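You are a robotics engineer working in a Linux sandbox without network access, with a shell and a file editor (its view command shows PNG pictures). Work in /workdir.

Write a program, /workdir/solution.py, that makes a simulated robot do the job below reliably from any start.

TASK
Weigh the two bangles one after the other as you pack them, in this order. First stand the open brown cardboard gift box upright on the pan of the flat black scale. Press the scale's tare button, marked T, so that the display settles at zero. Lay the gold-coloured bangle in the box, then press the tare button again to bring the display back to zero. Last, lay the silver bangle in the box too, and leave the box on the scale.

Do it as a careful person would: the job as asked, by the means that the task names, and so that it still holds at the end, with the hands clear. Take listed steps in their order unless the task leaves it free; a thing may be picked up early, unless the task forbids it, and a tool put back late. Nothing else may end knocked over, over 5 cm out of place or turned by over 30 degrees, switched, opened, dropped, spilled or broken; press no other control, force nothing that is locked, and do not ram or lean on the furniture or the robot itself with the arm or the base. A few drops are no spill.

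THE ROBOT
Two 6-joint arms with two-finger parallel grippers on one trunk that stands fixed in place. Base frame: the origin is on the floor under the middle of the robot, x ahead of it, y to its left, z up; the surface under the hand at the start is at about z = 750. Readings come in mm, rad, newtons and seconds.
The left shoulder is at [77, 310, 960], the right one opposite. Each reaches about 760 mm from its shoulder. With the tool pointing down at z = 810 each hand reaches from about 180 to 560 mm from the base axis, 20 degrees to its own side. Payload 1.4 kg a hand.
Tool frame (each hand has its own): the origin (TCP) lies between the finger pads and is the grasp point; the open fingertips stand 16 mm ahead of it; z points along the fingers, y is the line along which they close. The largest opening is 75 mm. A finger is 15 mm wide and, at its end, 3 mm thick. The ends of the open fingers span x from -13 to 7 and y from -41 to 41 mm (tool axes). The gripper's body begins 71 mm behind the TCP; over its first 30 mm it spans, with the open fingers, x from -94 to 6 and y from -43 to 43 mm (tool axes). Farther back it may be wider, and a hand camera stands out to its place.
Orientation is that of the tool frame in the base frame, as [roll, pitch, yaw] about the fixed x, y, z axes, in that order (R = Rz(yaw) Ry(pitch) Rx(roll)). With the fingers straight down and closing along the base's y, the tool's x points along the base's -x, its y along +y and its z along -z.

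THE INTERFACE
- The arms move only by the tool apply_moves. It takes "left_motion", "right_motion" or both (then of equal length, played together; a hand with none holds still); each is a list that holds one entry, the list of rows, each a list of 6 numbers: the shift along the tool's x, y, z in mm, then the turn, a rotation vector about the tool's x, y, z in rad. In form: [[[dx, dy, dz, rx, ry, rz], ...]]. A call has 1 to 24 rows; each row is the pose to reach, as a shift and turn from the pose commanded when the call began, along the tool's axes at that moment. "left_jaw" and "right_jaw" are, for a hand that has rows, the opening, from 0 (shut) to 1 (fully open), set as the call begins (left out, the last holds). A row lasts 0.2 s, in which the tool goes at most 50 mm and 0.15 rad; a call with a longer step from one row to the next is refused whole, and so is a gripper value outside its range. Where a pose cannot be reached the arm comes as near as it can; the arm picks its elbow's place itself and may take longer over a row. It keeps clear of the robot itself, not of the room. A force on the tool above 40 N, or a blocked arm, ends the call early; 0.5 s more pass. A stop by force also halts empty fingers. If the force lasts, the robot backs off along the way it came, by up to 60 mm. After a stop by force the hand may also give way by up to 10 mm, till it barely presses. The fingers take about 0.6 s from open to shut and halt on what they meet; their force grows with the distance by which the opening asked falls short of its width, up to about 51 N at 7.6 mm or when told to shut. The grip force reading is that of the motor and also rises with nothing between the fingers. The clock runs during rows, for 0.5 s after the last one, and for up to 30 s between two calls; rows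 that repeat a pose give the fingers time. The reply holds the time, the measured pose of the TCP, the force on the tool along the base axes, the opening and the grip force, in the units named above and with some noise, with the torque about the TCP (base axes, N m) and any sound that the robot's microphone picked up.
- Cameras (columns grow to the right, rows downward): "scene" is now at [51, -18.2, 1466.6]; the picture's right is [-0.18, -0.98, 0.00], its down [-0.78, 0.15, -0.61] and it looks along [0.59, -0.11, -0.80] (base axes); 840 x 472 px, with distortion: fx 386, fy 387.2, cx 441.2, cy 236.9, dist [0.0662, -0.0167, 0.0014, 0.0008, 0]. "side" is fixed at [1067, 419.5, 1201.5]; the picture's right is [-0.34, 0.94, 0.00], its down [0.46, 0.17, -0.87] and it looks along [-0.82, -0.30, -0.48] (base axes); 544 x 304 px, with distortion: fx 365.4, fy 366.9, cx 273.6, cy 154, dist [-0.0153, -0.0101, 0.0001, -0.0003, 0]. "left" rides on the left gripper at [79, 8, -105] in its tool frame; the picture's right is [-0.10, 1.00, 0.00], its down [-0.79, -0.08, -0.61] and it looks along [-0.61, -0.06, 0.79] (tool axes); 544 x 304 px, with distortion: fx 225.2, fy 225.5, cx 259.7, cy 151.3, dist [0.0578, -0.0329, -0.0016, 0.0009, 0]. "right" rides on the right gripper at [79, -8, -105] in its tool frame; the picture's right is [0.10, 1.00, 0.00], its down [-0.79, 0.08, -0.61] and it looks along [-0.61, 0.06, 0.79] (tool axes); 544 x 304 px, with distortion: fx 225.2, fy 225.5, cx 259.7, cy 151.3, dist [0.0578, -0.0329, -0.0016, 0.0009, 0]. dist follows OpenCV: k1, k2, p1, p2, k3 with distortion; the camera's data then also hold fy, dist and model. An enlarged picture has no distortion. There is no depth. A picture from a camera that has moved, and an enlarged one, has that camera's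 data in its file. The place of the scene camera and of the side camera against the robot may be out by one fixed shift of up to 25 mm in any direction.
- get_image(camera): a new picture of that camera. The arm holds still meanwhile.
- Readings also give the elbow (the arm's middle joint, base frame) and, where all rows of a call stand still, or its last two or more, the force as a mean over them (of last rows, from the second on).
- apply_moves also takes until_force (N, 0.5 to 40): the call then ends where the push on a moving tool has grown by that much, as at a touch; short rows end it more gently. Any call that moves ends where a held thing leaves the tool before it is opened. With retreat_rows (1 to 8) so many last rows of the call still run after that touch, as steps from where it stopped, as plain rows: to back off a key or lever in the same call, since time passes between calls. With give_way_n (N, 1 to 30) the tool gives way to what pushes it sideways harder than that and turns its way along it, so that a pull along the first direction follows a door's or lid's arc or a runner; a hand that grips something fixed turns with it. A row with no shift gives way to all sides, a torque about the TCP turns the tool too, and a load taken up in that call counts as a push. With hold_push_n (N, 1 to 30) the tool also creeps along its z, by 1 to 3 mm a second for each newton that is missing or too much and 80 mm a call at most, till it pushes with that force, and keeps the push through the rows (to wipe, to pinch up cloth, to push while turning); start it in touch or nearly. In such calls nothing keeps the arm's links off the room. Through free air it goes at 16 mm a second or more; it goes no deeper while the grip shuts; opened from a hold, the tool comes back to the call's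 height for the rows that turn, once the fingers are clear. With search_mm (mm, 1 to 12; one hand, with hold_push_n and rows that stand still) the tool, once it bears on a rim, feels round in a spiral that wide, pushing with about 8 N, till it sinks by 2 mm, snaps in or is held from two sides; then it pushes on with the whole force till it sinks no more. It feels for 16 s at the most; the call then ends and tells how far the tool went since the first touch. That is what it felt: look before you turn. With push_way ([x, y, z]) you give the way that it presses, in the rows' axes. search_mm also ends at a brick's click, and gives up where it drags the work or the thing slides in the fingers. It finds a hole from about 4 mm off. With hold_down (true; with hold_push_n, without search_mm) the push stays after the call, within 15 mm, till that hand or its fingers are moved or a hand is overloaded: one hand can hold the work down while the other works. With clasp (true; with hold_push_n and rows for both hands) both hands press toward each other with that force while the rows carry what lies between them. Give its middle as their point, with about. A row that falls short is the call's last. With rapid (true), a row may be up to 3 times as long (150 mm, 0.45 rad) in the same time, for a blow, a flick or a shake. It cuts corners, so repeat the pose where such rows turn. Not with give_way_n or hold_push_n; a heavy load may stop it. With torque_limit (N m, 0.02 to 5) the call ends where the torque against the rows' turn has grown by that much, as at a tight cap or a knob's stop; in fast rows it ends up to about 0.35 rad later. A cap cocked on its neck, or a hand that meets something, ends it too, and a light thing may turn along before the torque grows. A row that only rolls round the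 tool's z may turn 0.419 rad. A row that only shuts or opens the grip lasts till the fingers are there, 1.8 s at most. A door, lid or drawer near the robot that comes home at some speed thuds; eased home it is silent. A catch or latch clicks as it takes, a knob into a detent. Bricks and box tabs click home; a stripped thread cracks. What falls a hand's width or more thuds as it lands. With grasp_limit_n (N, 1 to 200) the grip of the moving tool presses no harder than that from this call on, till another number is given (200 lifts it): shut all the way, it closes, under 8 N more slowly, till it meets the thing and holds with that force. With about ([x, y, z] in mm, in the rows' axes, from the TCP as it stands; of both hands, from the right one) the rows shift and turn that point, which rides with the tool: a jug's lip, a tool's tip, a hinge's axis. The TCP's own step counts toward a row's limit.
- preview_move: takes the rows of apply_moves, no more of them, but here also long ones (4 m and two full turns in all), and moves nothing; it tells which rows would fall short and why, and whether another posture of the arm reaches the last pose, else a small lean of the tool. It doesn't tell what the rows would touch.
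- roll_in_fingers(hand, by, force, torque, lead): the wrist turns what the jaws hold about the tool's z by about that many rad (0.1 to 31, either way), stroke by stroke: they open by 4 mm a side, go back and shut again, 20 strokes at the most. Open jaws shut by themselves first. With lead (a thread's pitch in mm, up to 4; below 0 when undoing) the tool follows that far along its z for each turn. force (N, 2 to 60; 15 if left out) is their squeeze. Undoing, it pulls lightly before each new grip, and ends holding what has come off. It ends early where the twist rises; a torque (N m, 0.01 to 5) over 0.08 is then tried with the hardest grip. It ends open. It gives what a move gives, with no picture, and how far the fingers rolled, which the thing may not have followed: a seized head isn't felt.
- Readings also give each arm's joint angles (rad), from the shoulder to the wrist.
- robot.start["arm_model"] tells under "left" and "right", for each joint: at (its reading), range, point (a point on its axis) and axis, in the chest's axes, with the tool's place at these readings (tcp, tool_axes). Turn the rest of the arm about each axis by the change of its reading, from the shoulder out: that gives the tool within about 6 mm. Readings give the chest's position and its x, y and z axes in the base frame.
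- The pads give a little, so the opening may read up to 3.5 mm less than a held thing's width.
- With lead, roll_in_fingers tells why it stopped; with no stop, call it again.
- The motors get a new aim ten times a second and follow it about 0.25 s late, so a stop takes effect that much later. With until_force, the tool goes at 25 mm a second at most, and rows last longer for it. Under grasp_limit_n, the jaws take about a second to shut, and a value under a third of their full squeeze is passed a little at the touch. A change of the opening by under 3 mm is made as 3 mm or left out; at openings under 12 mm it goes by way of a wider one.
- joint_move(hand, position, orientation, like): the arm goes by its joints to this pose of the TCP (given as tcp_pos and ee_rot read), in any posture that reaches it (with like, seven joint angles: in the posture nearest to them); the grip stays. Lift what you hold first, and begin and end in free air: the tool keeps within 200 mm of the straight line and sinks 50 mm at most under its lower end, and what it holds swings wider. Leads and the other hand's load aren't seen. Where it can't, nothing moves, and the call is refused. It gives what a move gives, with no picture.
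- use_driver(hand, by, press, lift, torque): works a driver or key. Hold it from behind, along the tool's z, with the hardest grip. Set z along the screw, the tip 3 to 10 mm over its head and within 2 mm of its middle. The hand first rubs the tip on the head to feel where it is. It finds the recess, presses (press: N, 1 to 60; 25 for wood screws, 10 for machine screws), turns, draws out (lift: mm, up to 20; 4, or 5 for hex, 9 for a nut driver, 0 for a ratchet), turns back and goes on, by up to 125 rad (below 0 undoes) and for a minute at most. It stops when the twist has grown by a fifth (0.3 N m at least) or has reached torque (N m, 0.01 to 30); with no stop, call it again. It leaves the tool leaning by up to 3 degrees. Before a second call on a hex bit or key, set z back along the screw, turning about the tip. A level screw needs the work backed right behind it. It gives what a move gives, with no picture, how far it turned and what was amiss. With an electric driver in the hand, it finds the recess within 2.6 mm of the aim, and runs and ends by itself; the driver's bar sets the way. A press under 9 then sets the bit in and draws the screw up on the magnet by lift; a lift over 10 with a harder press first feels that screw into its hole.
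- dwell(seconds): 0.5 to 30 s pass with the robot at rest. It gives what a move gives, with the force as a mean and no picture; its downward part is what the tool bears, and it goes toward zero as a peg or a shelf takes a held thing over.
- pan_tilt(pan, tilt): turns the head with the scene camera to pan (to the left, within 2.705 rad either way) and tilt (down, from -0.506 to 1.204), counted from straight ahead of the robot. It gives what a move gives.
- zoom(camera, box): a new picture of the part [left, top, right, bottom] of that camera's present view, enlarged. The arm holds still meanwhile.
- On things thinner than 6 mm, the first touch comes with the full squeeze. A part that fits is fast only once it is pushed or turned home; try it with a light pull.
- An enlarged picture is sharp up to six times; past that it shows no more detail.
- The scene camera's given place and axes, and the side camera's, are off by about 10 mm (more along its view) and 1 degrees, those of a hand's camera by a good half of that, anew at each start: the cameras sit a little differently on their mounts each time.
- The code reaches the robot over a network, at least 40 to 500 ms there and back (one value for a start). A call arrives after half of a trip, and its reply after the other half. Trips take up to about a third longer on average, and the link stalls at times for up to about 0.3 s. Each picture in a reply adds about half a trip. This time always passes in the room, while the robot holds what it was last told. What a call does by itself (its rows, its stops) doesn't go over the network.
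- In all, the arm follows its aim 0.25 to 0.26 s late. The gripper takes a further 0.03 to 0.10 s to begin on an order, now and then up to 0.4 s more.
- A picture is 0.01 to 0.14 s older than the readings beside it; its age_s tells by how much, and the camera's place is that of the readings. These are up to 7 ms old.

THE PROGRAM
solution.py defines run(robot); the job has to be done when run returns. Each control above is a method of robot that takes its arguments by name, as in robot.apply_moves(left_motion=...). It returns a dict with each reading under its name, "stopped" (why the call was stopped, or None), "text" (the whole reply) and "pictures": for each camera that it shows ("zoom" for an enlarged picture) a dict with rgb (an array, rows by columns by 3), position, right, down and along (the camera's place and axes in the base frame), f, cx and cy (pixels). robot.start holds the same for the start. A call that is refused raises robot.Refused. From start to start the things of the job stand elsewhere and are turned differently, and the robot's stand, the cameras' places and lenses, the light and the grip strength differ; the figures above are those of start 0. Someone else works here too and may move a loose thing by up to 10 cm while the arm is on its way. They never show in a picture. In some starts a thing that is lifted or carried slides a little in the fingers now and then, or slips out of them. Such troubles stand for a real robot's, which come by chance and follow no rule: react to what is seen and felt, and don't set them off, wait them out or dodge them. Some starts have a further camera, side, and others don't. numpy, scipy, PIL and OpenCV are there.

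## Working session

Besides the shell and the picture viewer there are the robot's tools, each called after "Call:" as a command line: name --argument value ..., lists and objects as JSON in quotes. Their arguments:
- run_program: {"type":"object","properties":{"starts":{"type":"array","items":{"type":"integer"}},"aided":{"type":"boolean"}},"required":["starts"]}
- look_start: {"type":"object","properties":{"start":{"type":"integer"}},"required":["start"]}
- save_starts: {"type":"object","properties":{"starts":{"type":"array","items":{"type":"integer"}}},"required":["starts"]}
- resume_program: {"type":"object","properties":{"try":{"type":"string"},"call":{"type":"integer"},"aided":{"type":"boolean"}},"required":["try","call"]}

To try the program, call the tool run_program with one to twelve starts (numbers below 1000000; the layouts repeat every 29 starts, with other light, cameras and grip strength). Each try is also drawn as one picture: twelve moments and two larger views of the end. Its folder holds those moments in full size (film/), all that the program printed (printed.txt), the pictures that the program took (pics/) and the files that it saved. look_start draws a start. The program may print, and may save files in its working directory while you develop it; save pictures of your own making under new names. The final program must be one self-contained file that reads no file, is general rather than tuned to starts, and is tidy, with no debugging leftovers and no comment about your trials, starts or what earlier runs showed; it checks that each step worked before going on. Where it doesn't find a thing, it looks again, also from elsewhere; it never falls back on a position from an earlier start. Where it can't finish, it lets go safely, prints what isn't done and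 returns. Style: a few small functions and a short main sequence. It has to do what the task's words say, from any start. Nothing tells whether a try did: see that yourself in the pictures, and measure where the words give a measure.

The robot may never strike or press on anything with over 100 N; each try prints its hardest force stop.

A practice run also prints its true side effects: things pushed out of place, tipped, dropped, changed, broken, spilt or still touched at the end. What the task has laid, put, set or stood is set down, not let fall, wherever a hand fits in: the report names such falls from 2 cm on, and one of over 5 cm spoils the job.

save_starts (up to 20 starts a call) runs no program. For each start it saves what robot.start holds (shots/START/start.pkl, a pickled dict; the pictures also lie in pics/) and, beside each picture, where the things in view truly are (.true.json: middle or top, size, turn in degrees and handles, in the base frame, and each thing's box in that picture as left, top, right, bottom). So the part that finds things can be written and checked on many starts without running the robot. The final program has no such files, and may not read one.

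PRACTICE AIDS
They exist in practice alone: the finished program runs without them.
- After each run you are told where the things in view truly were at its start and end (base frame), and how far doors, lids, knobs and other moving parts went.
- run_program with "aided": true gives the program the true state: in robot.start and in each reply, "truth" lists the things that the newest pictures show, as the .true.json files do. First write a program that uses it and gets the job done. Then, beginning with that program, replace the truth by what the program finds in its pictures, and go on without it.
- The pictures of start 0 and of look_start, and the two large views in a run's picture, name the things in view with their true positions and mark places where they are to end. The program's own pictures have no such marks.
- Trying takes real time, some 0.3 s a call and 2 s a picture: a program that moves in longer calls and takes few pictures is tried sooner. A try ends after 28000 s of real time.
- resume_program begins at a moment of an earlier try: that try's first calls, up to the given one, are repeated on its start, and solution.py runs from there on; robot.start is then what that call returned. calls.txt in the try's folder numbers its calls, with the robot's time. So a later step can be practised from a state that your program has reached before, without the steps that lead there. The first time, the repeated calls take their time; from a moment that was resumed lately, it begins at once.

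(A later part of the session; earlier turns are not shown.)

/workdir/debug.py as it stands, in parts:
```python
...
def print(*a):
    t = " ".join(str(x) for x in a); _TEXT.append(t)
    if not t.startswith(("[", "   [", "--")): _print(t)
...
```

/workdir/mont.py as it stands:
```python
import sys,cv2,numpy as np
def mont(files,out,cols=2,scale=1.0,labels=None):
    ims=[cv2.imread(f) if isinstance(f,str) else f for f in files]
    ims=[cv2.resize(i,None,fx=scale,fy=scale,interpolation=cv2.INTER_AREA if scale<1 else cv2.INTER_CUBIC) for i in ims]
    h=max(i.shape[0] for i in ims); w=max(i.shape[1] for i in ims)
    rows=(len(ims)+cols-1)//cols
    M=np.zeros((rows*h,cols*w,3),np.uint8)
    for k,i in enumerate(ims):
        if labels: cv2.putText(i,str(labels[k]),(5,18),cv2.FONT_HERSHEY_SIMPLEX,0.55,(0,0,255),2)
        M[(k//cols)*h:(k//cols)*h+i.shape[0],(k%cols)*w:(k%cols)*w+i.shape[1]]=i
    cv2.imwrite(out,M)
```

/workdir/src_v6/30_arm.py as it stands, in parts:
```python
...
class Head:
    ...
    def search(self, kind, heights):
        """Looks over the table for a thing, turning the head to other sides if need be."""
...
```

```bash
cd /workdir && cat src/30_arm.py src/40_plan.py; cat debug.py build.sh ed.py mkprobe.py
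```

```text
# ---------------------------------------------------------------- arms and cameras

JOINTS = [0, 1, 3, 4, 5, 6]
HAND_HULL = np.array([[x, y, z] for x in (-94, 6) for y in (-46, 46) for z in (-71, -110)]
                     + [[x, y, z] for x in (62, 100) for y in (-25, 25) for z in (-88, -128)], float)
SHELF_FRONT, SHELF_TOP = 165.0, 915.0


def pointing(facing, pitch=0.0, roll=0.0):
    """Fingers down with the camera looking along `facing`; pitch leans them that way, roll toward the tool's y."""
    return rot(facing * Z) @ rot(roll * X) @ rot(-pitch * Y) @ DOWN


def enlarged(robot, name, picture, camera, points):
    """An enlarged picture of the part of a camera's view that holds these points."""
    q = camera.inverse()(points)
    at = picture["f"] * q[:, :2] / np.maximum(q[:, 2:], 20) + [picture["cx"], picture["cy"]]
    frame = np.array(picture["rgb"].shape[1::-1], float)
    low, high = np.clip(at.min(axis=0), 0, frame), np.clip(at.max(axis=0), 0, frame)
    size = frame * np.clip(np.max((high - low) / frame), 1 / 6, 1)
    corner = np.clip((low + high - size) / 2, 0, frame - size)
    return robot.zoom(camera=name, box=[int(v) for v in np.r_[corner, corner + size]])["pictures"]["zoom"]


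def backed(tool, distance):
    return tool @ upright(-distance * Z)


def between(start, goal, stride, turning):
    """Poses on the straight way to the goal, at most `stride` mm and `turning` rad apart."""
    turn = rotvec(goal.R @ start.R.T)
    n = int(max(np.linalg.norm(goal.p - start.p) / stride, np.linalg.norm(turn) / turning)) + 1
    return [Pose(start.p + (goal.p - start.p) * k / n, rot(turn * k / n) @ start.R) for k in range(1, n + 1)]


def apart(a, b):
    """How far two poses are from each other, in mm; a degree counts as one."""
    return max(np.linalg.norm(a.p - b.p), np.degrees(np.linalg.norm(rotvec(a.R.T @ b.R))))


class Hand:
    """One arm with its gripper and camera.

    `lean` is the turn from the orientation that is read to the true one, as last seen against something level.
    `misses` lists the ways in which it has failed at the present step, so that others get their turn.
    """

    def __init__(self, robot, side):
        self.robot, self.side = robot, side
        model, chest = robot.start["arm_model"][side], np.array(robot.start["chest position"])
        self.zero, self.limits = np.array(model["at"])[JOINTS], np.array(model["range"])[JOINTS]
        self.points, self.axes = np.array(model["point"])[JOINTS] + chest, unit(np.array(model["axis"])[JOINTS])
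        self.home = Pose(model["tcp"] + chest, Rotation.from_matrix(np.transpose(model["tool_axes"])).as_matrix())
        self.base, self.lean = flat(self.points[0]), np.eye(3)
        self.note(robot.start)
        self.command = self.read
        self.picture = robot.start["pictures"][side]
        self.mount = self.pose.inverse() @ camera_pose(self.picture)
        self.calibrated, self.misses = False, []

    def note(self, reply):
        self.read = Pose(np.array(reply[self.side + "_tcp_pos"]),
                         Rotation.from_euler("xyz", reply[self.side + "_ee_rot"]).as_matrix())
        self.joints = np.array(reply[self.side + "_joint angles"])[JOINTS]
        self.opening, self.stopped = reply[self.side + "_width"], reply["stopped"]
        self.reach = np.linalg.norm(flat(self.read.p - self.base))
        self.clicked = "click" in str(reply.get("heard"))

    @property
    def pose(self):
        return Pose(self.read.p, self.lean @ self.read.R)

    def forward(self, q):
        """Tool places, orientations and Jacobians for rows of joint angles."""
        R, t, axes, points = np.tile(np.eye(3), (len(q), 1, 1)), np.zeros((len(q), 3)), [], []
        for axis, point, angle in zip(self.axes, self.points, (q - self.zero).T):
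            axes.append(R @ axis)
            points.append(R @ point + t)
            R = R @ Rotation.from_rotvec(np.outer(angle, axis)).as_matrix()
            t = points[-1] - R @ point
        p, axes = R @ self.home.p + t, np.stack(axes, axis=1)
        swing = np.cross(axes, p[:, None] - np.stack(points, axis=1))
        return p, R @ self.home.R, np.concatenate([swing, 200 * axes], axis=2)

    def solve(self, poses):
        """Joint angles that come nearest to these poses, and by how many mm they miss."""
        p, R = np.array([pose.p for pose in poses]), self.lean.T @ np.array([pose.R for pose in poses])
        bearing = np.arctan2(*(p - self.base).T[1::-1])
        twist = (bearing - np.arctan2(R[:, 1, 1], R[:, 0, 1]) + 1.5 * np.pi) % (2 * np.pi) - np.pi
        q = np.tile([0, 0.7, 1.3, 0.9, np.pi / 2, 0], (len(p), 1))
        q[:, 0], q[:, 5] = bearing * self.axes[0, 2], twist * self.axes[0, 2]
        for _ in range(25):
            q = np.clip(q, self.limits[:, 0] + 0.03, self.limits[:, 1] - 0.03)
            q[:, 2] = np.maximum(q[:, 2], 0.45)
            at, turned, slopes = self.forward(q)
            miss = np.c_[p - at, 200 * rotvec(R @ turned.transpose(0, 2, 1))]
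            damped = slopes @ slopes.transpose(0, 2, 1) + 30 * np.eye(6)
            change = np.linalg.solve(damped, slopes @ miss[..., None])[..., 0]
            solved, q = q, q + change / np.maximum(1, np.abs(change).max(axis=1, keepdims=True) / 0.4)
        return solved, np.linalg.norm(miss, axis=1)

    def strain(self, poses):
        """A cost for each pose: 0 if easy, more near the arm's limits, infinite if out of reach or in the way."""
        q, miss = self.solve(poses)
        room = np.minimum(q - self.limits[:, 0], self.limits[:, 1] - q)[:, [0, 1, 3, 4, 5]].min(axis=1)
        hull = np.array([pose(HAND_HULL) for pose in poses])
        shelf = np.maximum(hull[..., 0] - SHELF_FRONT, hull[..., 2] - SHELF_TOP).min(axis=1)
        table = hull[..., 2].min(axis=1) - TABLE_Z - SCALE_HEIGHT
        cost = (np.interp(q[:, 2], [0.45, 0.7, 0.85], [40, 6, 0]) + 60 * np.maximum(0, 0.25 - room)
                + 0.5 * np.maximum(0, 40 - shelf) + np.maximum(0, 20 - table))
        return np.where((miss < 1) & (room > 0.1) & (shelf > 0) & (table > -12), cost, np.inf)

    def within_reach(self, poses):
        """The poses, drawn in toward the shoulder where they lie a little too far out, and their joint angles."""
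        for _ in range(15):
            q, miss = self.solve(poses)
            if miss.max() < 1:
                return poses, q
            poses = [pose.moved(4 * far * unit(flat(self.base - pose.p))) for pose, far in zip(poses, miss >= 1)]
        raise Trouble(f"the {self.side} arm can't reach that far")

    def commands(self, poses, q):
        """What to command for the tool to come to these poses: each joint is led by the play that friction gives it."""
        slopes, band = self.forward(q)[2], np.radians([0.2, self.reach / 540, 0.48, 0.3, 0.3, 0.25])
        gap = np.r_[self.command.p - self.read.p, 200 * rotvec(self.command.R @ self.read.R.T)]
        lead, commands = np.clip(np.linalg.lstsq(slopes[0].T, gap, rcond=None)[0], -band, band), []
        for pose, change, slope in zip(poses, np.diff(q, axis=0), slopes[1:]):
            lead = np.clip(lead + 10 * change, -band, band)
            shift, turn = np.split(lead @ slope, 2)
            commands.append(Pose(pose.p + shift, rot(turn / 200) @ self.lean.T @ pose.R))
        return commands

    def play(self, poses, opening=None, free=False, **options):
        """Runs through the poses, a row each. What a `free` move misses its end by is allowed for from then on."""
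        (_, *poses), q = self.within_reach([self.pose] + poses)
        commands, last = [], self.command
        for command in self.commands(poses, q):
            commands += between(last, command, 45, 0.14)
            last = command
        if opening is not None:
            options[self.side + "_jaw"] = opening / FULL_OPENING
        while commands:
            part, commands = commands[:24], commands[24:]
            rows = [np.r_[step.p, rotvec(step.R)].tolist() for step in (self.command.inverse() @ pose for pose in part)]
            self.note(self.robot.apply_moves(**{self.side + "_motion": [rows]}, **options))
            self.command = self.read if self.stopped else part[-1]
            if self.stopped:
                raise Trouble(f"the {self.side} arm was stopped: {self.stopped}")
        if free:
            astray = apart(self.pose, poses[-1]) > 12
            self.command = self.read if astray else self.command.moved(0.4 * (self.pose.p - poses[-1].p))

    def go(self, goal, stride=20.0):
        """A straight move with `stride` mm to a row."""
        self.play(between(self.pose, goal, stride, 0.08))

    def touch_down(self, goal, push=3.0):
        """Lowers the tool through the goal, from 8 mm above it step by step, till it presses with about `push` N,
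        touches something short of the goal, or hears a click. Returns how far above the goal that was."""
        softness, step = (self.reach / 370) ** 2, np.clip(self.reach / 60, 3, 5)
        for aimed in np.arange(8, -28 - push * softness, -step):
            before = self.pose.p[2] - goal.p[2]
            self.go(goal.moved(aimed * Z), stride=8)
            height = self.pose.p[2] - goal.p[2]
            give = 2.5 + softness * (push if height < 5 else 3)
            if self.clicked or (height - aimed > give and before - height < step / 2):
                break
        return height

    def grip(self, opening, rows=3, **options):
        self.play([self.pose] * rows, opening, **options)

    def release(self, opening):
        """Opens the fingers and draws them straight back."""
        self.grip(max(opening, self.opening), rows=5)
        self.go(backed(self.pose, 45), stride=8)
        self.go(backed(self.pose, 35))

    def route(self, goal):
        """Poses along the way that the joints take to the goal, with the height changing evenly."""
        share = np.linspace(0, 1, 200)
        p, R, _ = self.forward(self.joints + np.outer(share, self.within_reach([goal])[1][0] - self.joints))
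        p += np.outer(1 - share, self.read.p - p[0])
        p[:, 2] = np.linspace(p[0, 2], p[-1, 2], len(p))
        return [Pose(place, self.lean @ turned) for place, turned in zip(p, R)]

    def follow(self, route, stride=35.0, **options):
        """Plays a finely drawn route in rows of about `stride` mm, easing in and out."""
        length = np.cumsum([0] + [max(np.linalg.norm(b.p - a.p), 380 * np.linalg.norm(rotvec(a.R.T @ b.R)))
                                  for a, b in zip(route, route[1:])])
        n = int(1.2 * length[-1] / stride) + 1
        share = np.arange(1, n + 1) / n
        marks = (share - 0.2 * np.sin(2 * np.pi * share) / (2 * np.pi)) * length[-1]
        self.play([route[k] for k in np.minimum(np.searchsorted(length, marks), len(route) - 1)], free=True, **options)

    def travel(self, goal, **options):
        """Takes the empty hand to a pose, well above the things on the way."""
        route = self.route(goal)
        places = np.array([pose.p for pose in route])
        away = np.minimum(*(np.linalg.norm(flat(places - end), axis=1) for end in places[[0, -1]]))
        lift = np.clip(TABLE_Z + 130 - places[:, 2], 0, 0.7 * away)
        self.follow([pose.moved(up * Z) for pose, up in zip(route, lift)], **options)

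    def rise(self, height):
        if height - self.pose.p[2] > 3:
            self.go(self.pose.moved((height - self.pose.p[2]) * Z), stride=12)

    def park(self):
        """Folds the arm away to its own side, out of the head camera's view."""
        bearing = 1.7 * np.sign(self.base[1])
        goal = Pose(self.base + rot(bearing * Z) @ X * 380 + (TABLE_Z + 250) * Z, pointing(bearing, 0.2))
        if np.linalg.norm(goal.p - self.pose.p) > 30:
            self.rise(TABLE_Z + 100)
            self.travel(goal, opening=FULL_OPENING)

    def calibrate(self):
        """Finds where the camera really sits on the hand, from a picture of the open fingertips."""
        if self.calibrated:
            return
        rows = finger_outline(None)
        around = np.vstack([rows[:, :3] + 14 * way for way in (X, -X, Y, -Y)])
        view = View(enlarged(self.robot, self.side, self.picture, self.mount, around), self.mount)
        fit = max((refine(view, FINGERS, upright(depth * self.mount.R[:, 2]), (10, 10, 8, 5, 5, 3, 3, 2, 1.5, 1, 1),
                          (4, 4, 6, 0.01, 0.01, 0.01)) for depth in (0, -12, 12)), key=merit)
        if fit.match > 0.8:
            self.mount, self.calibrated = fit.pose.inverse() @ self.mount, True

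    def view(self, points):
        camera = self.pose @ self.mount
        view = View(enlarged(self.robot, self.side, self.picture, camera, points), camera)
        for solid in finger_solids(self.opening):
            view.blank(self.pose(solid))
        return view

    def level(self, pose):
        """Takes a thing that was just seen to be level, and corrects `lean` by it."""
        turn = levelling(pose.R[:, 2])
        if np.linalg.norm(rotvec(turn @ self.lean)) > 0.14:
            return pose
        self.lean = turn @ self.lean
        return pose.turned(turn, self.pose.p)

    def see(self, kind, expected, radius=50, hidden=()):
        """The pose of a thing within `radius` of where it is expected, or None."""
        view = self.view(disc(expected.p + kind.level * Z, kind.size + radius))
        for solid in hidden:
            view.blank(solid)
        fit = find(view, kind, expected, radius)
        return self.level(fit.pose) if believable(fit) else None


class Head:
    """The scene camera, levelled and set to the table's height whenever it sees the scale well."""

    def __init__(self, robot):
        self.robot, self.picture = robot, robot.start["pictures"]["scene"]
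        self.lean, self.shift, self.aim = np.eye(3), np.zeros(3), None

    def turn(self, pan, tilt):
        if self.aim != (pan, tilt):
            self.robot.pan_tilt(pan=float(pan), tilt=float(tilt))
            self.aim = (pan, tilt)
        height, width = self.picture["rgb"].shape[:2]
        picture = self.robot.zoom(camera="scene", box=[0, 0, width, height])["pictures"]["zoom"]
        self.read = camera_pose(picture)
        return View(picture, self.camera)

    @property
    def camera(self):
        return Pose(self.read.p + self.shift, self.read.R @ self.lean)

    def view(self, points):
        return View(enlarged(self.robot, "scene", self.picture, self.camera, points), self.camera)

    def level(self, scale):
        turn = levelling(scale.R[:, 2])
        scale = scale.turned(turn, self.camera.p)
        shift = (TABLE_Z + SCALE_HEIGHT - scale.p[2]) * Z
        self.lean, self.shift = self.read.R.T @ turn @ self.camera.R, self.shift + shift
        return scale.moved(shift)

    def see(self, kind, expected, radius):
        """The pose of a thing within `radius` of where it is expected, or None."""
        view = self.view(disc(expected.p + kind.level * Z, kind.size + radius))
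        fit = find(view, kind, expected, radius, rise=11 if self.shift.any() else 41)
        if kind is SCALE and fit.match > 0.85:
            return self.level(fit.pose)
        return fit.pose if believable(fit) else None

    def search(self, kind, heights):
        """Looks over the table for a thing, turning the head to other sides if need be."""
        for aim in ((0.2, 0.95), (0.8, 1.05), (-0.5, 1.05)):
            view = self.turn(*aim)
            leads = [(merit(refine(view, kind, start)), start) for z in heights
                     for start in candidates(view, kind, np.array([480.0, 150.0, z]), 620, kind.turns, 8)]
            for promise, start in sorted(leads, key=lambda lead: -lead[0])[:6]:
                pose = self.see(kind, start, 40 if kind is SCALE else 25) if promise > 0.25 else None
                if pose is not None:
                    return pose
        raise Trouble(f"the {kind.name} is nowhere to be seen")


# ---------------------------------------------------------------- grasps and where to set things down

# side: the thing's middle lies toward the tool's +y (1) or -y (-1); pitch: the fingers' lean along the wall they pinch.
Hold = namedtuple("Hold", "side pitch")
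BOX_HOLDS = [Hold(side, np.radians(pitch)) for side in (1, -1) for pitch in range(0, 40, 5)]
RING_HOLDS = [Hold(1, 0), Hold(-1, 0)]
PINCH_OPENING, PACKING_OPENING = 24.0, 13.0

# A pose for the tool with its cost, and the pose of the thing that it takes or sets down there.
Option = namedtuple("Option", "cost tool thing")


def pinch(kind, hold, facing=0.0, roll=0.0):
    """The tool's pose in a thing's frame when the fingers straddle its wall; a roll leans them toward its middle."""
    R = pointing(0, hold.pitch, hold.side * roll)
    if kind is BOX:
        low = (PINCH_OPENING / 2 + 3) * np.sin(roll) + 6 * np.sin(hold.pitch)
        tip = np.array([0, -hold.side * (BOX_HALF - BOX_WALL / 2 - 8 * np.tan(roll)), low + max(3, 8 - 12 * roll)])
    else:
        tip = np.array([0, -hold.side * RING_RADIUS, 0])
    return upright(0 * Z, facing) @ Pose(tip - R @ TIP, R)


def tipped(thing, grasp, degrees):
    """The tool's pose that brings what it holds to `thing`, but with the far side still raised by so many degrees."""
    tool = thing @ grasp
    return tool.turned(rot(np.cross(unit(flat(thing.p - tool(TIP))), Z) * np.radians(degrees)), tool(TIP))


def cheapest(hand, options, turning=0.0):
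    """The best option with the arm's strain added, and `turning` for each degree that the hand would have to turn."""
    turns = rotvec(np.array([option.tool.R for option in options]) @ hand.pose.R.T)
    costs = (hand.strain([option.tool for option in options]) + [option.cost for option in options]
             + turning * np.degrees(np.linalg.norm(turns, axis=1)))
    return options[np.argmin(costs)]._replace(cost=costs.min())


def choose(hand, options, firmness=0):
    """The best option from where the hand is; the firmer, the more it keeps to the hand's present turn."""
    option = cheapest(hand, options, turning=0.1 + firmness)
    if option.cost == np.inf:
        raise Trouble(f"it is out of the {hand.side} arm's reach")
    return option


def box_picks(box, hold):
    """Ways to pinch one of the box's four walls; they favour upright fingers."""
    return [Option(0.3 * roll + 3 * (roll > 0), box @ pinch(BOX, hold, wall * np.pi / 2, np.radians(roll)), box)
            for wall in range(4) for roll in range(0, 55, 5)]


def box_settings(scale, grasp, packer):
    """Ways to stand the box on the pan; they favour a corner toward the arm that is to pack it."""
    toward = flat(packer.base - scale(PAN))
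    stretch = np.clip((np.linalg.norm(toward) - 480) / 60, 0, 1)
    options = []
    for yaw in np.radians(np.arange(0, 360, 7.5)):
        box = upright(scale(PAN) + 6 * stretch * unit(toward), yaw)
        skew = np.degrees(abs((yaw - heading(toward)) % (np.pi / 2) - np.pi / 4))
        options += [Option(0.3 * stretch * skew + 0.8 * degrees, tipped(box, grasp, degrees), box)
                    for degrees in (0, 5, 10, 15)]
    return options


def gap(points, kind, pose):
    """How far the nearest of these points is from a thing, or well above it."""
    at = pose.inverse()(points)
    beside = (np.abs(at[:, :2]) - kind.half).max(axis=1)
    return np.maximum(beside, 3 * (at[:, 2] - kind.level)).min()


def ring_picks(ring, hold, others):
    """Ways round a bangle; they favour its lowest part, and room from the `others`, each a kind and a pose."""
    options = []
    for facing in np.radians(np.arange(0, 360, 10)):
        tool = upright(ring.p) @ pinch(GOLD, hold, facing)
        spoke = tool(TIP) - ring.p
        sloping = RING_RADIUS * unit(spoke - (spoke @ ring.R[:, 2]) / ring.R[2, 2] * Z)
        tool = tool.moved(sloping - spoke)
        finger = tool([[x, -hold.side * 18, z] for x, z in ((7, 16), (-5, 16), (-18, 0), (-45, -25))])
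        room = min([gap(finger, kind, pose) for kind, pose in others] + [40])
        raised = sloping[2] + RING_RADIUS * np.sin(ring.tilt())
        options.append(Option(0.5 * (40 - max(room, 0)) + 2 * max(0, raised - 5), tool, ring))
    return options


def ring_settings(box, grasp):
    """Ways to lay a bangle in the box; it lies a little off the middle, to leave room for the outer finger."""
    options = []
    for yaw in np.radians(np.arange(0, 360, 10)):
        for degrees in range(0, 21, 4):
            ring = upright(BOX_WALL * Z, yaw)
            finger = tipped(ring, grasp, degrees)([[x, y, -10] for x in (7, -28) for y in (-10, 10)])
            both = np.vstack([finger, disc(ring.p, RING_RADIUS + RING_TUBE)])[:, :2]
            shift = np.clip(-(both.min(axis=0) + both.max(axis=0)) / 2, -4, 4)
            ring = box @ ring.moved(np.r_[shift, 0])
            cost = 1.5 * (np.ptp(both, axis=0).max() - 78) + 0.4 * degrees
            options.append(Option(cost, tipped(ring, grasp, degrees), ring))
    return options


def presses(scale):
    """Ways to set the shut fingertips on the tare button."""
    leans = [(0, 0)] + [lean for degrees in (10, 20) for lean in ((degrees, 0), (0, degrees), (0, -degrees))]
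    return [Option(pitch + abs(roll), Pose(scale(BUTTON) - R @ TIP, R), scale)
            for facing in range(0, 360, 15) for pitch, roll in leans
            for R in [pointing(*np.radians([facing, pitch, roll]))]]


def plan_transfer(hands, kind, picks, settings):
    """The hand and hold for which both the pick and the setting down are easiest."""
    plans = [(cheapest(hand, picks(hold)).cost + cheapest(hand, settings(pinch(kind, hold))).cost + 8 * hold.pitch
              + 6 * len(hand.misses) + 5 * hand.misses.count(hold), hand, hold)
             for hand in hands for hold in (BOX_HOLDS if kind is BOX else RING_HOLDS)]
    cost, hand, hold = min(plans, key=lambda plan: plan[0])
    if cost == np.inf:
        raise Trouble(f"the {kind.name} is out of reach")
    return hand, hold




# ================= development logging (not part of the final program)
import pickle, time, traceback
np.set_printoptions(precision=1, suppress=True, linewidth=200)
_LOG, _N, _CALL = [], [0], [0]
_TEXT, _print = [], print
def print(*a):
    t = " ".join(str(x) for x in a); _TEXT.append(t)
    if not t.startswith(("[", "   [", "--")): _print(t)
_View_init = View.__init__
_VIEWS = []
def _init(self, picture, camera=None):
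    _View_init(self, picture, camera); self.rgb = picture["rgb"]; self.pic = picture; self.fits = []; self.args = []; self.call = _CALL[0]
    _VIEWS.append(self)
View.__init__ = _init
_depth = [0]
def _wrapfit(fn):
    def inner(view, kind, *a, **k):
        _depth[0] += 1; t = time.process_time()
        try: fit = fn(view, kind, *a, **k)
        finally: _depth[0] -= 1
        if _depth[0] == 0:
            view.fits.append((kind.name, tuple(fit.pose), fit.match, fit.seen)); view.args.append((fn.__name__, tuple(a[0]), a[1:]))
            if fn.__name__ == 'find' or (len(view.fits) < 2 and fit.match > .25):
                print(f"   [{view.call}] {fn.__name__} {kind.name} m{fit.match:.2f} s{fit.seen:.2f} p{fit.pose.p} d{fit.pose.p - a[0].p} yaw{np.degrees(heading(fit.pose.R[:, 0])):.0f} tilt{np.degrees(fit.pose.tilt()):.1f} cpu{time.process_time() - t:.1f}")
        return fit
    return inner
refine, find = _wrapfit(refine), _wrapfit(find)
_play = Hand.play
def _logplay(self, poses, opening=None, **o):
    try: _play(self, poses, opening, **o)
    finally:
        g = poses[-1]
        print(f"[{_CALL[0]}] {self.side[0]} n{len(poses)} to{g.p} err{self.pose.p - g.p} ang{np.degrees(rotvec(self.pose.R @ g.R.T))} w{self.opening} {'CLICK' if self.clicked else ''} { {k: v for k, v in o.items() if k != 'free'} or ''} {self.stopped or ''}")
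Hand.play = _logplay
def _named(name):
    fn = globals()[name]
    def inner(*a, **k):
        print("--", name, *[x.name for x in a if isinstance(x, Kind)][:1], *[x for x in a if isinstance(x, Hold)])
        return fn(*a, **k)
    globals()[name] = inner
for _n in ("straddle", "put", "put_back", "leave_box", "transfer"):
    if _n in globals(): _named(_n)
_sz, _ri = shows_zero, lies_in
def shows_zero(view, scale):
    z = _sz(view, scale); print(f"   [{view.call}] zero {z}")
    if not z: print("ZERO?", z, view.call)
    return z
def lies_in(eye, kind, box):
    z = _ri(eye, kind, box); n, p, m, s = _VIEWS[-1].fits[-1]; i = box.inverse() @ Pose(*p)
    print("inside" if m > .3 else "   [] inside", type(eye).__name__, n, z, f"m{m:.2f}", i.p, "tilt", round(np.degrees(i.tilt()), 1), "call", _CALL[0])
    return z
_sb = Job.stand_box
def _stand(self):
    b = _sb(self); print("   [] on pan", self.places["scale"].inverse()(b.p) - PAN); return b
Job.stand_box = _stand
_gs = grasp_seen
def grasp_seen(hand, kind, grasp):
    g = _gs(hand, kind, grasp); d = grasp.inverse() @ g; a = np.degrees(rotvec(d.R))
    print(f"   [{_CALL[0]}] held shift", (g.inverse() .p - grasp.inverse().p), "turn", a); return g
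class _Robot:
    def __init__(s, r): s._r = r; s.start = r.start; s.Refused = r.Refused
    def __getattr__(s, n):
        def call(**k):
            r = getattr(s._r, n)(**k); _CALL[0] += 1
            _LOG.append((_CALL[0], n, {a: b for a, b in r.items() if a != "pictures"}))
            if r.get("heard") and r.get("heard") != "click": print("   SOUND", r.get("heard"), "call", _CALL[0])
            if r.get("stopped"): print("   STOP", r.get("stopped"), "call", _CALL[0])
            return r
        return call
_run = run
def run(robot):
    try: _run(_Robot(robot))
    except Exception as e: print('CRASH', repr(e), [f.lineno for f in traceback.extract_tb(e.__traceback__)])
    finally:
        out = []
        open("debug.txt", "w").write("\n".join(_TEXT))
        for v in _VIEWS:
            pic = {k: x for k, x in v.pic.items() if k != "rgb"}
            out.append(dict(call=v.call, png=cv2.imencode(".png", v.rgb)[1], pic=pic, camera=tuple(v.camera), fits=v.fits, args=v.args, mask=cv2.imencode(".png", np.isnan(v.logs[..., 0]).astype(np.uint8))[1]))
        pickle.dump((out, _LOG), open("log.pkl", "wb"))
#!/bin/sh
cd /workdir; if [ "$1" = final ]; then cat src/[0-9]*.py > solution.py; else cat src/[0-9]*.py debug.py > solution.py; fi; python3 -m py_compile solution.py && wc -l solution.py
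def sub(p,a,b):
    s=open(p).read(); assert s.count(a)==1,(p,a,s.count(a)); open(p,'w').write(s.replace(a,b))
def span(p,a,b,new):
    s=open(p).read(); i=s.index(a); j=s.index(b,i) if b else len(s); open(p,'w').write(s[:i]+new+s[j:])
G,V,A,P,J=['/workdir/src/'+n for n in ('10_geom.py','20_vision.py','30_arm.py','40_plan.py','50_job.py')]
import pickle,sys,glob,numpy as np
start,body=sys.argv[1],open(sys.argv[2]).read()
s=pickle.load(open(f'shots/{start}/start.pkl','rb'))
def plain(x):
    if isinstance(x,dict): return {k:plain(v) for k,v in x.items() if k!='rgb'}
    return x.tolist() if isinstance(x,np.ndarray) else x
keep={k:plain(v) for k,v in s.items() if k not in ('text','truth')}
src=''.join(open(f).read() for f in sorted(glob.glob('src/[0-9]*.py')))
open('solution.py','w').write(src+f'''
_START={keep!r}
for _c in _START["pictures"]: _START["pictures"][_c]["rgb"]=np.zeros((304,544,3),np.uint8)
def resumed(robot, side):
    class R: start=_START
    hand=Hand(R, side); hand.robot=robot; hand.note(robot.start); hand.command=hand.read
    return hand
'''+body+open('debug.py').read())
```

```bash
cd /workdir && cat runs/036_start245/printed.txt; sed -n 135,240p runs/036_start245/calls.txt | cut -c1-230; ls runs/036_start245 runs/036_start245/pics | head -150; cat zs.py p2.py chk.py
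```

```text
Setback: the box is no longer seen where it was
Done: both bangles are weighed and lie in the box on the scale.
135 268.8 s zoom
136 275.4 s apply_moves
137 281.2 s apply_moves
138 283.4 s apply_moves
139 283.9 s zoom
140 288.9 s apply_moves
141 289.3 s zoom
142 291.9 s apply_moves
143 292.4 s zoom
144 294.1 s apply_moves
145 295.5 s apply_moves
146 296.7 s apply_moves
147 297.9 s apply_moves
148 300.1 s apply_moves
149 301.6 s apply_moves
150 302.1 s zoom
151 307.4 s apply_moves
152 307.9 s zoom
153 308.7 s zoom
154 312.4 s apply_moves
155 312.9 s zoom
156 313.8 s zoom
157 321.3 s apply_moves
158 323.7 s apply_moves
159 324.9 s apply_moves
160 326.1 s apply_moves
161 327.3 s apply_moves
162 329.3 s apply_moves
163 331.5 s apply_moves
164 332.9 s apply_moves
165 338.7 s apply_moves
166 344.5 s apply_moves
167 345.0 s zoom
168 345.8 s zoom
169 348.0 s zoom
170 349.8 s zoom
171 358.5 s apply_moves
172 364.1 s apply_moves
173 364.6 s zoom
174 368.3 s apply_moves
175 368.8 s zoom
176 372.4 s apply_moves
177 372.9 s zoom
178 375.2 s apply_moves
179 377.4 s apply_moves
180 379.0 s apply_moves
181 379.5 s zoom
182 382.8 s apply_moves
183 383.3 s zoom
184 384.2 s zoom
185 386.4 s apply_moves
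186 386.9 s zoom
187 387.9 s zoom
188 389.4 s apply_moves
189 390.6 s apply_moves
190 391.8 s apply_moves
191 393.0 s apply_moves
192 394.4 s apply_moves
193 396.4 s apply_moves
194 398.6 s apply_moves
195 400.0 s apply_moves
196 405.8 s apply_moves
197 411.4 s apply_moves
198 411.9 s zoom
199 412.7 s zoom
200 414.7 s zoom
201 416.0 s zoom
202 422.4 s apply_moves
203 425.8 s apply_moves
204 426.3 s zoom
205 430.5 s apply_moves
206 431.0 s zoom
207 433.1 s apply_moves
208 433.6 s zoom
209 435.3 s apply_moves
210 436.4 s apply_moves
211 437.6 s apply_moves
212 438.9 s apply_moves
213 440.1 s apply_moves
214 442.9 s apply_moves
215 444.5 s apply_moves
216 444.9 s zoom
217 450.4 s apply_moves
218 450.9 s zoom
219 451.7 s zoom
220 454.1 s apply_moves
221 455.3 s apply_moves
222 456.5 s apply_moves
223 457.9 s apply_moves
224 459.3 s apply_moves
225 460.5 s apply_moves
226 462.5 s apply_moves
227 464.7 s apply_moves
228 466.1 s apply_moves
229 466.6 s zoom
230 468.5 s zoom
231 470.7 s zoom
232 477.4 s apply_moves
233 480.7 s apply_moves
234 481.2 s zoom
235 481.9 s zoom
runs/036_start245:
calls.txt
film
film.png
pics
printed.txt
solution.py

runs/036_start245/pics:
000_left.json
000_left.png
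000_right.json
000_right.png
000_scene.json
000_scene.png
000_side.json
000_side.png
006_zoom.json
006_zoom.png
007_zoom.json
007_zoom.png
009_zoom.json
009_zoom.png
011_zoom.json
011_zoom.png
012_zoom.json
012_zoom.png
013_zoom.json
013_zoom.png
015_zoom.json
015_zoom.png
016_zoom.json
016_zoom.png
017_zoom.json
017_zoom.png
018_zoom.json
018_zoom.png
020_zoom.json
020_zoom.png
021_zoom.json
021_zoom.png
025_zoom.json
025_zoom.png
028_zoom.json
028_zoom.png
030_zoom.json
030_zoom.png
033_zoom.json
033_zoom.png
038_zoom.json
038_zoom.png
041_zoom.json
041_zoom.png
042_zoom.json
042_zoom.png
044_zoom.json
044_zoom.png
045_zoom.json
045_zoom.png
060_zoom.json
060_zoom.png
061_zoom.json
061_zoom.png
063_zoom.json
063_zoom.png
064_zoom.json
064_zoom.png
068_zoom.json
068_zoom.png
071_zoom.json
071_zoom.png
073_zoom.json
073_zoom.png
074_zoom.json
074_zoom.png
082_zoom.json
082_zoom.png
083_zoom.json
083_zoom.png
087_zoom.json
087_zoom.png
088_zoom.json
088_zoom.png
089_zoom.json
089_zoom.png
090_zoom.json
090_zoom.png
091_zoom.json
091_zoom.png
092_zoom.json
092_zoom.png
094_zoom.json
094_zoom.png
098_zoom.json
098_zoom.png
102_zoom.json
102_zoom.png
104_zoom.json
104_zoom.png
112_zoom.json
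112_zoom.png
116_zoom.json
116_zoom.png
117_zoom.json
117_zoom.png
119_zoom.json
119_zoom.png
120_zoom.json
120_zoom.png
131_zoom.json
131_zoom.png
132_zoom.json
132_zoom.png
133_zoom.json
133_zoom.png
137_zoom.json
137_zoom.png
138_zoom.json
138_zoom.png
142_zoom.json
142_zoom.png
144_zoom.json
144_zoom.png
145_zoom.json
145_zoom.png
154_zoom.json
154_zoom.png
155_zoom.json
155_zoom.png
160_zoom.json
160_zoom.png
161_zoom.json
161_zoom.png
162_zoom.json
162_zoom.png
163_zoom.json
163_zoom.png
164_zoom.json
164_zoom.png
165_zoom.json
165_zoom.png
166_zoom.json
166_zoom.png
171_zoom.json
171_zoom.png
173_zoom.json
173_zoom.png
176_zoom.json
176_zoom.png
183_zoom.json
import glob,json,cv2,sys
from mont import mont
run='runs/'+sys.argv[1]; a,b=int(sys.argv[2]),int(sys.argv[3])
calls=[l.split()[3] for l in open(run+'/calls.txt') if l.split() and l.split()[0].isdigit()]
pics=sorted(glob.glob(run+'/pics/*_zoom.png')); z=[i+1 for i,c in enumerate(calls) if c=='zoom']
S=[(i,p) for i,p in zip(z,pics) if a<=i<=b]
mont([cv2.resize(cv2.imread(p),(544,304)) for i,p in S],'v/s.png',cols=3,labels=[i for i,p in S])
_START["pictures"]["scene"]["rgb"]=np.zeros((472,840,3),np.uint8)
def run(robot):
    now, robot.start = robot.start, _START
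    job = Job(robot)
    for hand in job.hands:
        hand.note(now); hand.command = hand.read
    job.persist(job.survey)
    scale = job.places[SCALE.name]
    print("off pan", off_pan(job.places[BOX.name], scale))
    for hand in job.hands:
        try: print(press_tare(hand, scale))
        except Trouble as t: print("REFUSED TO PRESS", hand.side, t)
        job.park()
    hand = job.hands[1]
    _, tool, _ = line_up(hand, SCALE, scale, presses, 20, 0)
    print("blind press height", hand.touch_down(tool, push=28), hand.clicked, _LOG[-1][2]["right_force"])
    for step in (job.tare, lambda: job.pack(GOLD), job.tare, lambda: job.pack(SILVER), job.stand_box):
        print(job.persist(step))
import sys,glob,json,cv2,numpy as np
from mont import mont
ims=[];lab=[]
for run in sorted(glob.glob(f'runs/{sys.argv[1]}_start*')):
    calls=[l.split()[3] for l in open(run+'/calls.txt') if l.split() and l.split()[0].isdigit()]
    pics=sorted(glob.glob(run+'/pics/*_zoom.png')); z=[i for i,c in enumerate(calls) if c=='zoom']
    assert len(z)==len(pics),(run,len(z),len(pics))
    head=[(i,p) for i,p in zip(z,pics) if json.load(open(p[:-3]+'json'))['position'][2]>1300]
    picks=[[p for i,p in head if i>d][0] for d,c in enumerate(calls) if c=='dwell']
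    if len(picks)!=2: print(run,'presses',len(picks))
    for p,t in zip([picks[0],picks[-1],head[-2][1]],('tare 1','tare 2','end')):
        im=cv2.imread(p); h,w=im.shape[:2]; im=im[int(.06*h):int(.94*h),int(w/2-.5*h):int(w/2+.5*h)]
        ims.append(cv2.resize(im,(270,238),interpolation=cv2.INTER_AREA)); lab.append(run.split('start')[1]+' '+t)
mont(ims,'v/s.png',cols=6,labels=lab)
```

```bash
cd /workdir && python3 zs.py 036_start245 143 156
```

```text
(no output)
```

View /workdir/v/s.png

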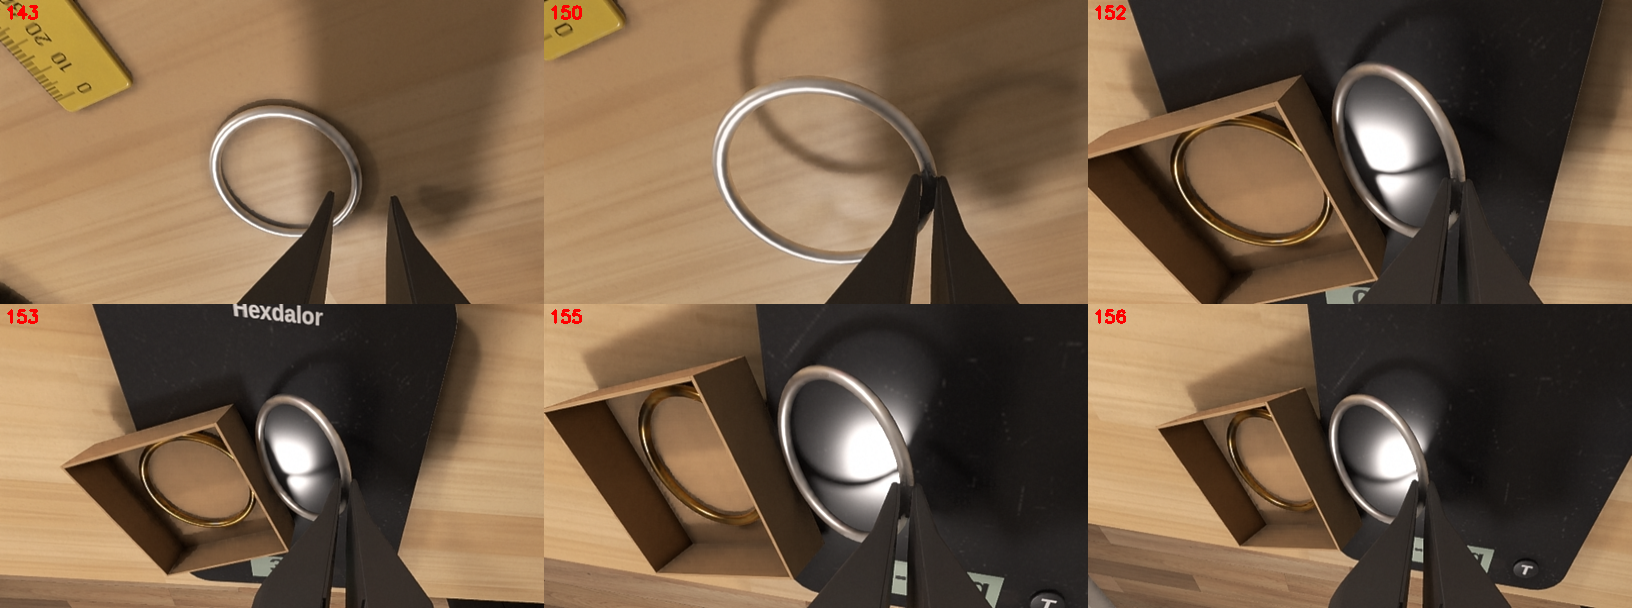

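```bash
cd /workdir && python3 zs.py 036_start245 169 201
```

```text
(no output)
```

View /workdir/v/s.png

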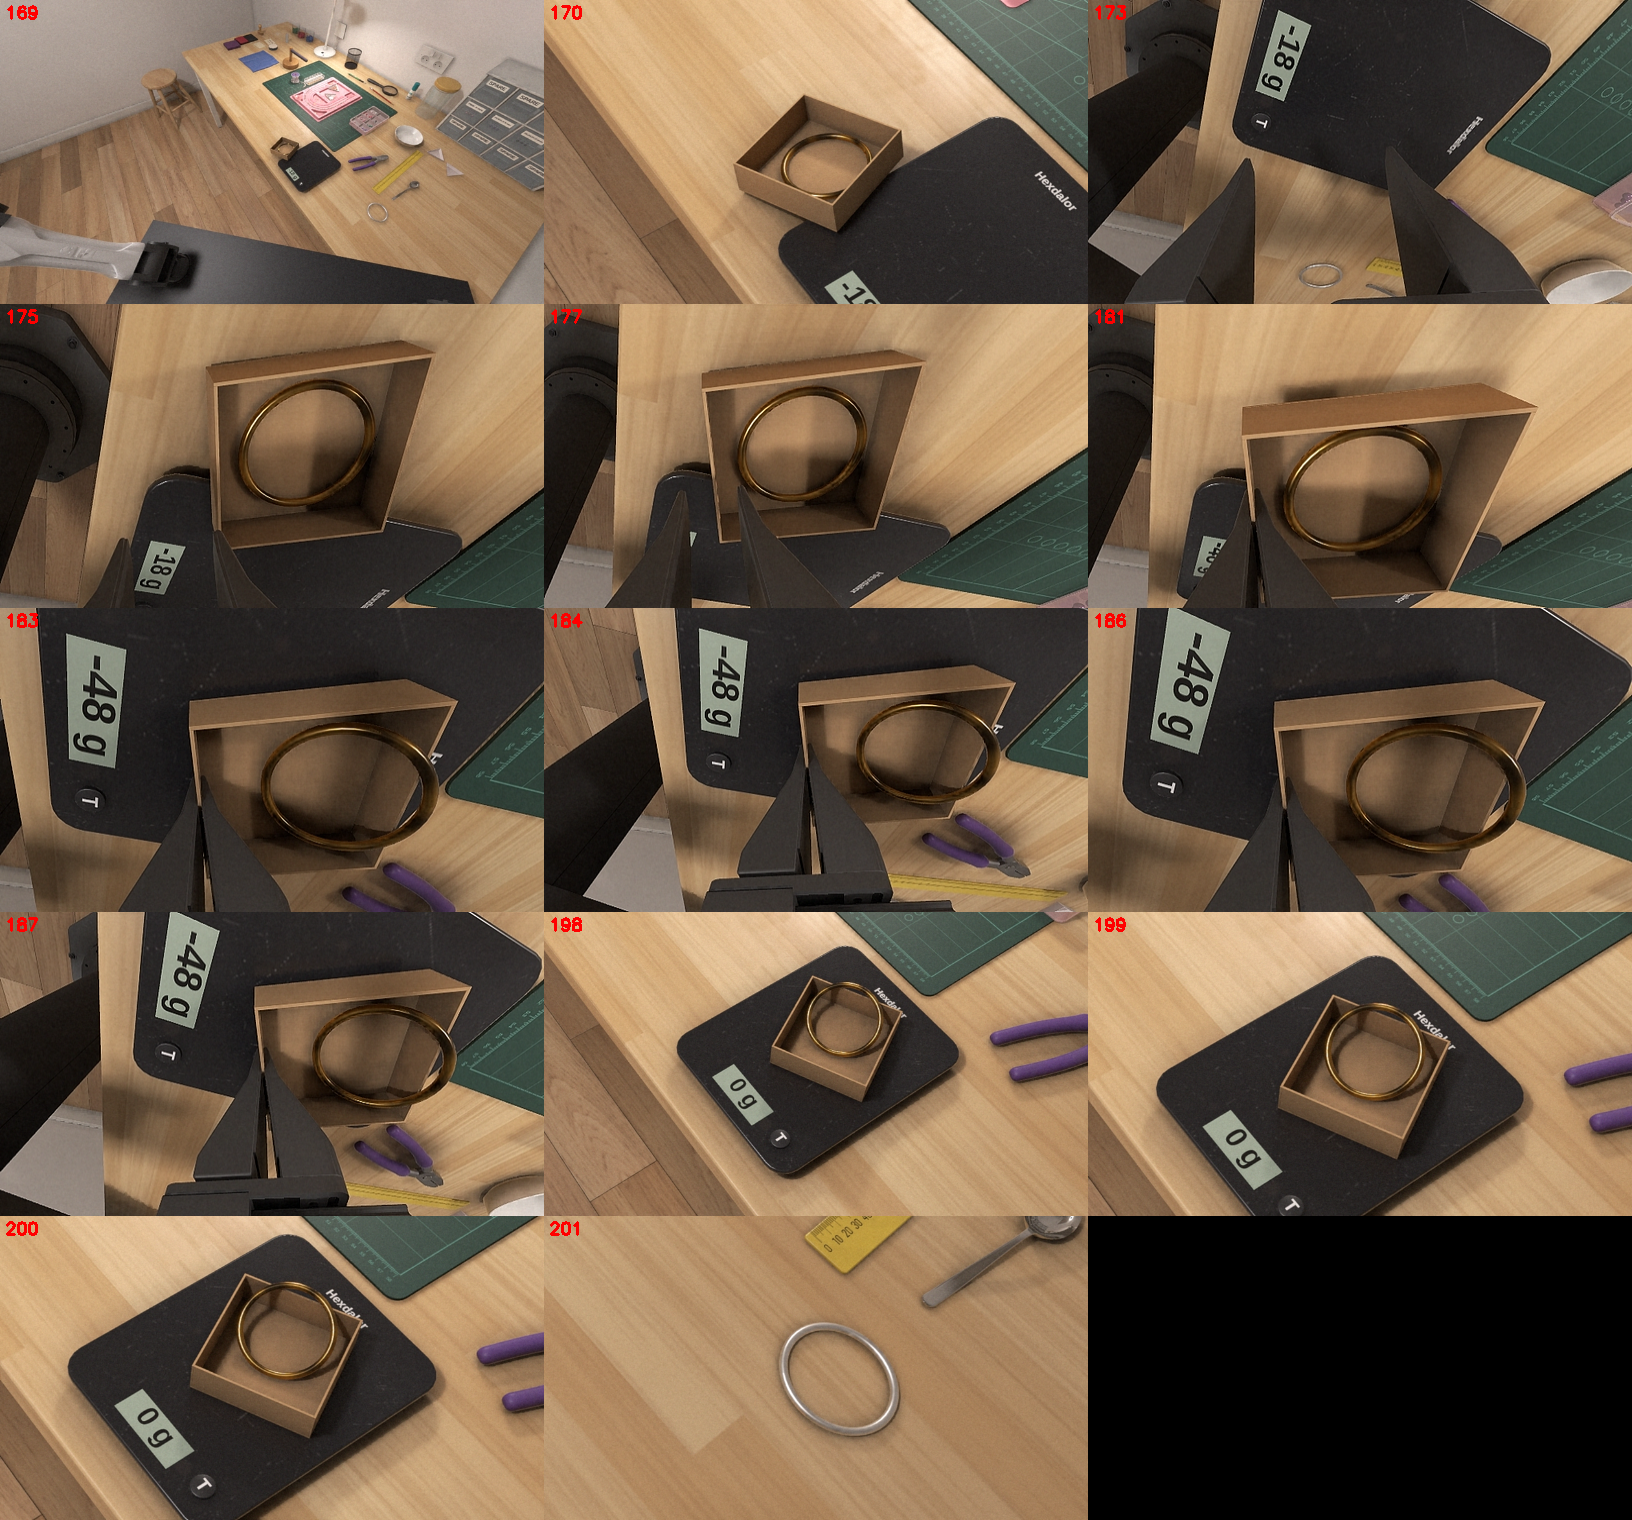

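```bash
cd /workdir && python3 - <<'E'
import glob,re,numpy as np
n=0;runs=0
for f in sorted(glob.glob('runs/*/debug.txt')):
    if int(f.split('/')[1][:3])<8: continue
    runs+=1
    kind=None
    for l in open(f):
        if l.startswith('-- transfer'): kind=l.split()[2]
        m=re.search(r'\[(\d+)\] held shift \[(.*?)\] turn \[(.*?)\]',l)
        if m:
            n+=1
            s=np.array(m[2].split(),float);t=np.array(m[3].split(),float)
            if np.abs(t).max()>9 or np.abs(s).max()>9: print(f.split('/')[1],kind,m[1],s,t)
print(n,runs)
E
grep -l "Setback" runs/0{1,2,3}*/printed.txt | while read f; do echo $f: $(grep Setback $f); done | cut -c1-220
```

```text
011_start81 box 29 [ 6.  -0.1 10.9] [0.2 1.  0.3]
013_start154 box 32 [ 4.5 -0.4 10.2] [0.6 0.7 0.2]
014_start122 gold 147 [-2.7 -0.4 -8.4] [15.3 -7.  -3.7]
015_start116 gold 138 [  1.7   2.7 -12.6] [-20.7  -1.1  -3. ]
015_start148 silver 219 [ -0.2   1.3 -12.4] [-21.1   5.1   1.5]
015_start165 silver 228 [-3.  -0.6 -8.9] [-13.6  -8.4   3.5]
015_start167 gold 137 [-6.6 -3.3 -4.9] [-6.9 -9.3  9.4]
015_start167 silver 218 [ -0.9  -0.1 -11.2] [17.2  9.2  2.1]
015_start169 gold 136 [ 1.2  1.5 -7.8] [-13.3  -1.5  -7.3]
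445 74
runs/010_start49/printed.txt: Setback: it is out of the left arm's reach Setback: it is out of the left arm's reach Setback: it is out of the left arm's reach Setback: it is out of the left arm's reach Setback: it is out
runs/010_start52/printed.txt: Setback: the gold bangle can't be set down
runs/010_start63/printed.txt: Setback: the gold bangle can't be set down Setback: the box isn't in the right hand
runs/011_start41/printed.txt: Setback: it is out of the left arm's reach Setback: the left hand can't see the box Setback: the silver bangle isn't seen to lie in the box
runs/011_start61/printed.txt: Setback: the display isn't at zero
runs/011_start78/printed.txt: Setback: the left hand can't line up with the scale Setback: the left hand can't line up with the scale Setback: the left hand can't line up with the scale Setback: the left hand can't line 
runs/012_start136/printed.txt: Setback: the fingers don't get down to the box Setback: the box isn't in the left hand Setback: the box isn't in the left hand Setback: the box isn't in the left hand Setback: the box isn't
runs/012_start141/printed.txt: Setback: the box isn't in the left hand Setback: the silver bangle isn't in the left hand Setback: the silver bangle isn't in the left hand Setback: the silver bangle isn't in the left hand
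runs/014_start116/printed.txt: Setback: TEST let go of the box at 0.44, width 0.0 Setback: TEST let go of the gold bangle at 0.26, width 0.0 Setback: the gold bangle is nowhere to be seen Setback: the gold bangle is nowh
runs/014_start118/printed.txt: Setback: TEST let go of the box at 0.37, width 0.5 Setback: TEST let go of the gold bangle at 0.45, width 0.0 Setback: the gold bangle is nowhere to be seen Setback: the gold bangle is nowh
runs/014_start120/printed.txt: Setback: TEST let go of the box at 0.45, width 0.0 Setback: TEST let go of the gold bangle at 0.28, width 0.0 Setback: TEST let go of the silver bangle at 0.75, width 0.0 Setback: the silve
runs/014_start122/printed.txt: Setback: TEST let go of the box at 0.99, width 0.9 Setback: TEST let go of the gold bangle at 0.61, width 0.0 Setback: TEST let go of the silver bangle at 0.53, width 0.0
runs/014_start142/printed.txt: Setback: TEST let go of the box at 0.52, width 0.0 Setback: TEST let go of the gold bangle at 0.26, width 0.0 Setback: TEST let go of the silver bangle at 0.24, width 0.0
runs/014_start148/printed.txt: Setback: TEST let go of the box at 0.72, width 0.4 Setback: TEST let go of the gold bangle at 0.24, width 0.0 Setback: TEST let go of the silver bangle at 0.44, width 0.0 Setback: the silve
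runs/015_start116/printed.txt: Setback: TEST let go of the box at 0.44, width 0.0 Setback: TEST let go of the gold bangle at 0.26, width 0.0 Setback: TEST let go of the silver bangle at 0.09, width 0.0
runs/015_start118/printed.txt: Setback: TEST let go of the box at 0.37, width 0.0 Setback: TEST let go of the gold bangle at 0.45, width 0.0 Setback: TEST let go of the silver bangle at 0.28, width 0.0
runs/015_start120/printed.txt: Setback: TEST let go of the box at 0.45, width 0.0 Setback: TEST let go of the gold bangle at 0.28, width 0.0 Setback: TEST let go of the silver bangle at 0.75, width 0.0
runs/015_start148/printed.txt: Setback: TEST let go of the box at 0.72, width 0.0 Setback: TEST let go of the gold bangle at 0.24, width 0.0 Setback: TEST let go of the silver bangle at 0.44, width 0.0
runs/015_start154/printed.txt: Setback: TEST let go of the box at 0.54, width 0.0 Setback: TEST let go of the gold bangle at 0.95, width 0.0 Setback: TEST let go of the silver bangle at 0.68, width 0.0
runs/015_start165/printed.txt: Setback: TEST let go of the box at 0.82, width 0.5 Setback: TEST let go of the gold bangle at 0.39, width 0.9 Setback: TEST let go of the silver bangle at 0.82, width 0.0
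runs/015_start167/printed.txt: Setback: TEST let go of the box at 0.33, width 0.0 Setback: TEST let go of the gold bangle at 0.71, width 0.0 Setback: TEST let go of the silver bangle at 0.43, width 0.0
runs/015_start169/printed.txt: Setback: TEST let go of the box at 0.42, width 0.0 Setback: TEST let go of the gold bangle at 0.67, width 0.0 Setback: TEST let go of the silver bangle at 0.95, width 0.0
runs/016_start205/printed.txt: Setback: it is out of the left arm's reach
runs/017_start226/printed.txt: Setback: the silver bangle isn't seen to lie in the box Setback: the box is out of reach Setback: the box is out of reach Setback: the box is out of reach Setback: the box is out of reach S
runs/017_start229/printed.txt: Setback: the right arm was stopped: stopped in row 6 (right hand): the force on the tool passed its limit at 40 N (the readings are from after the stop); the commanded pose is now the measu
runs/029_start126/printed.txt: Setback: TEST stop in the grip, width 0.5 Setback: TEST stop in the grip, width 4.6 Setback: TEST stop in the grip, width 3.8
runs/029_start141/printed.txt: Setback: TEST stop in the grip, width 0.5 Setback: TEST stop in the grip, width 5.2 Setback: TEST stop in the grip, width 5.2
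runs/029_start226/printed.txt: Setback: TEST stop in the grip, width 0.4 Setback: TEST stop in the grip, width 5.1 Setback: TEST stop in the grip, width 5.5
runs/029_start229/printed.txt: Setback: TEST stop in the grip, width 0.7 Setback: TEST stop in the grip, width 3.6 Setback: TEST stop in the grip, width 4.3
runs/030_start258/printed.txt: Setback: the display isn't at zero
runs/036_start245/printed.txt: Setback: the box is no longer seen where it was
```

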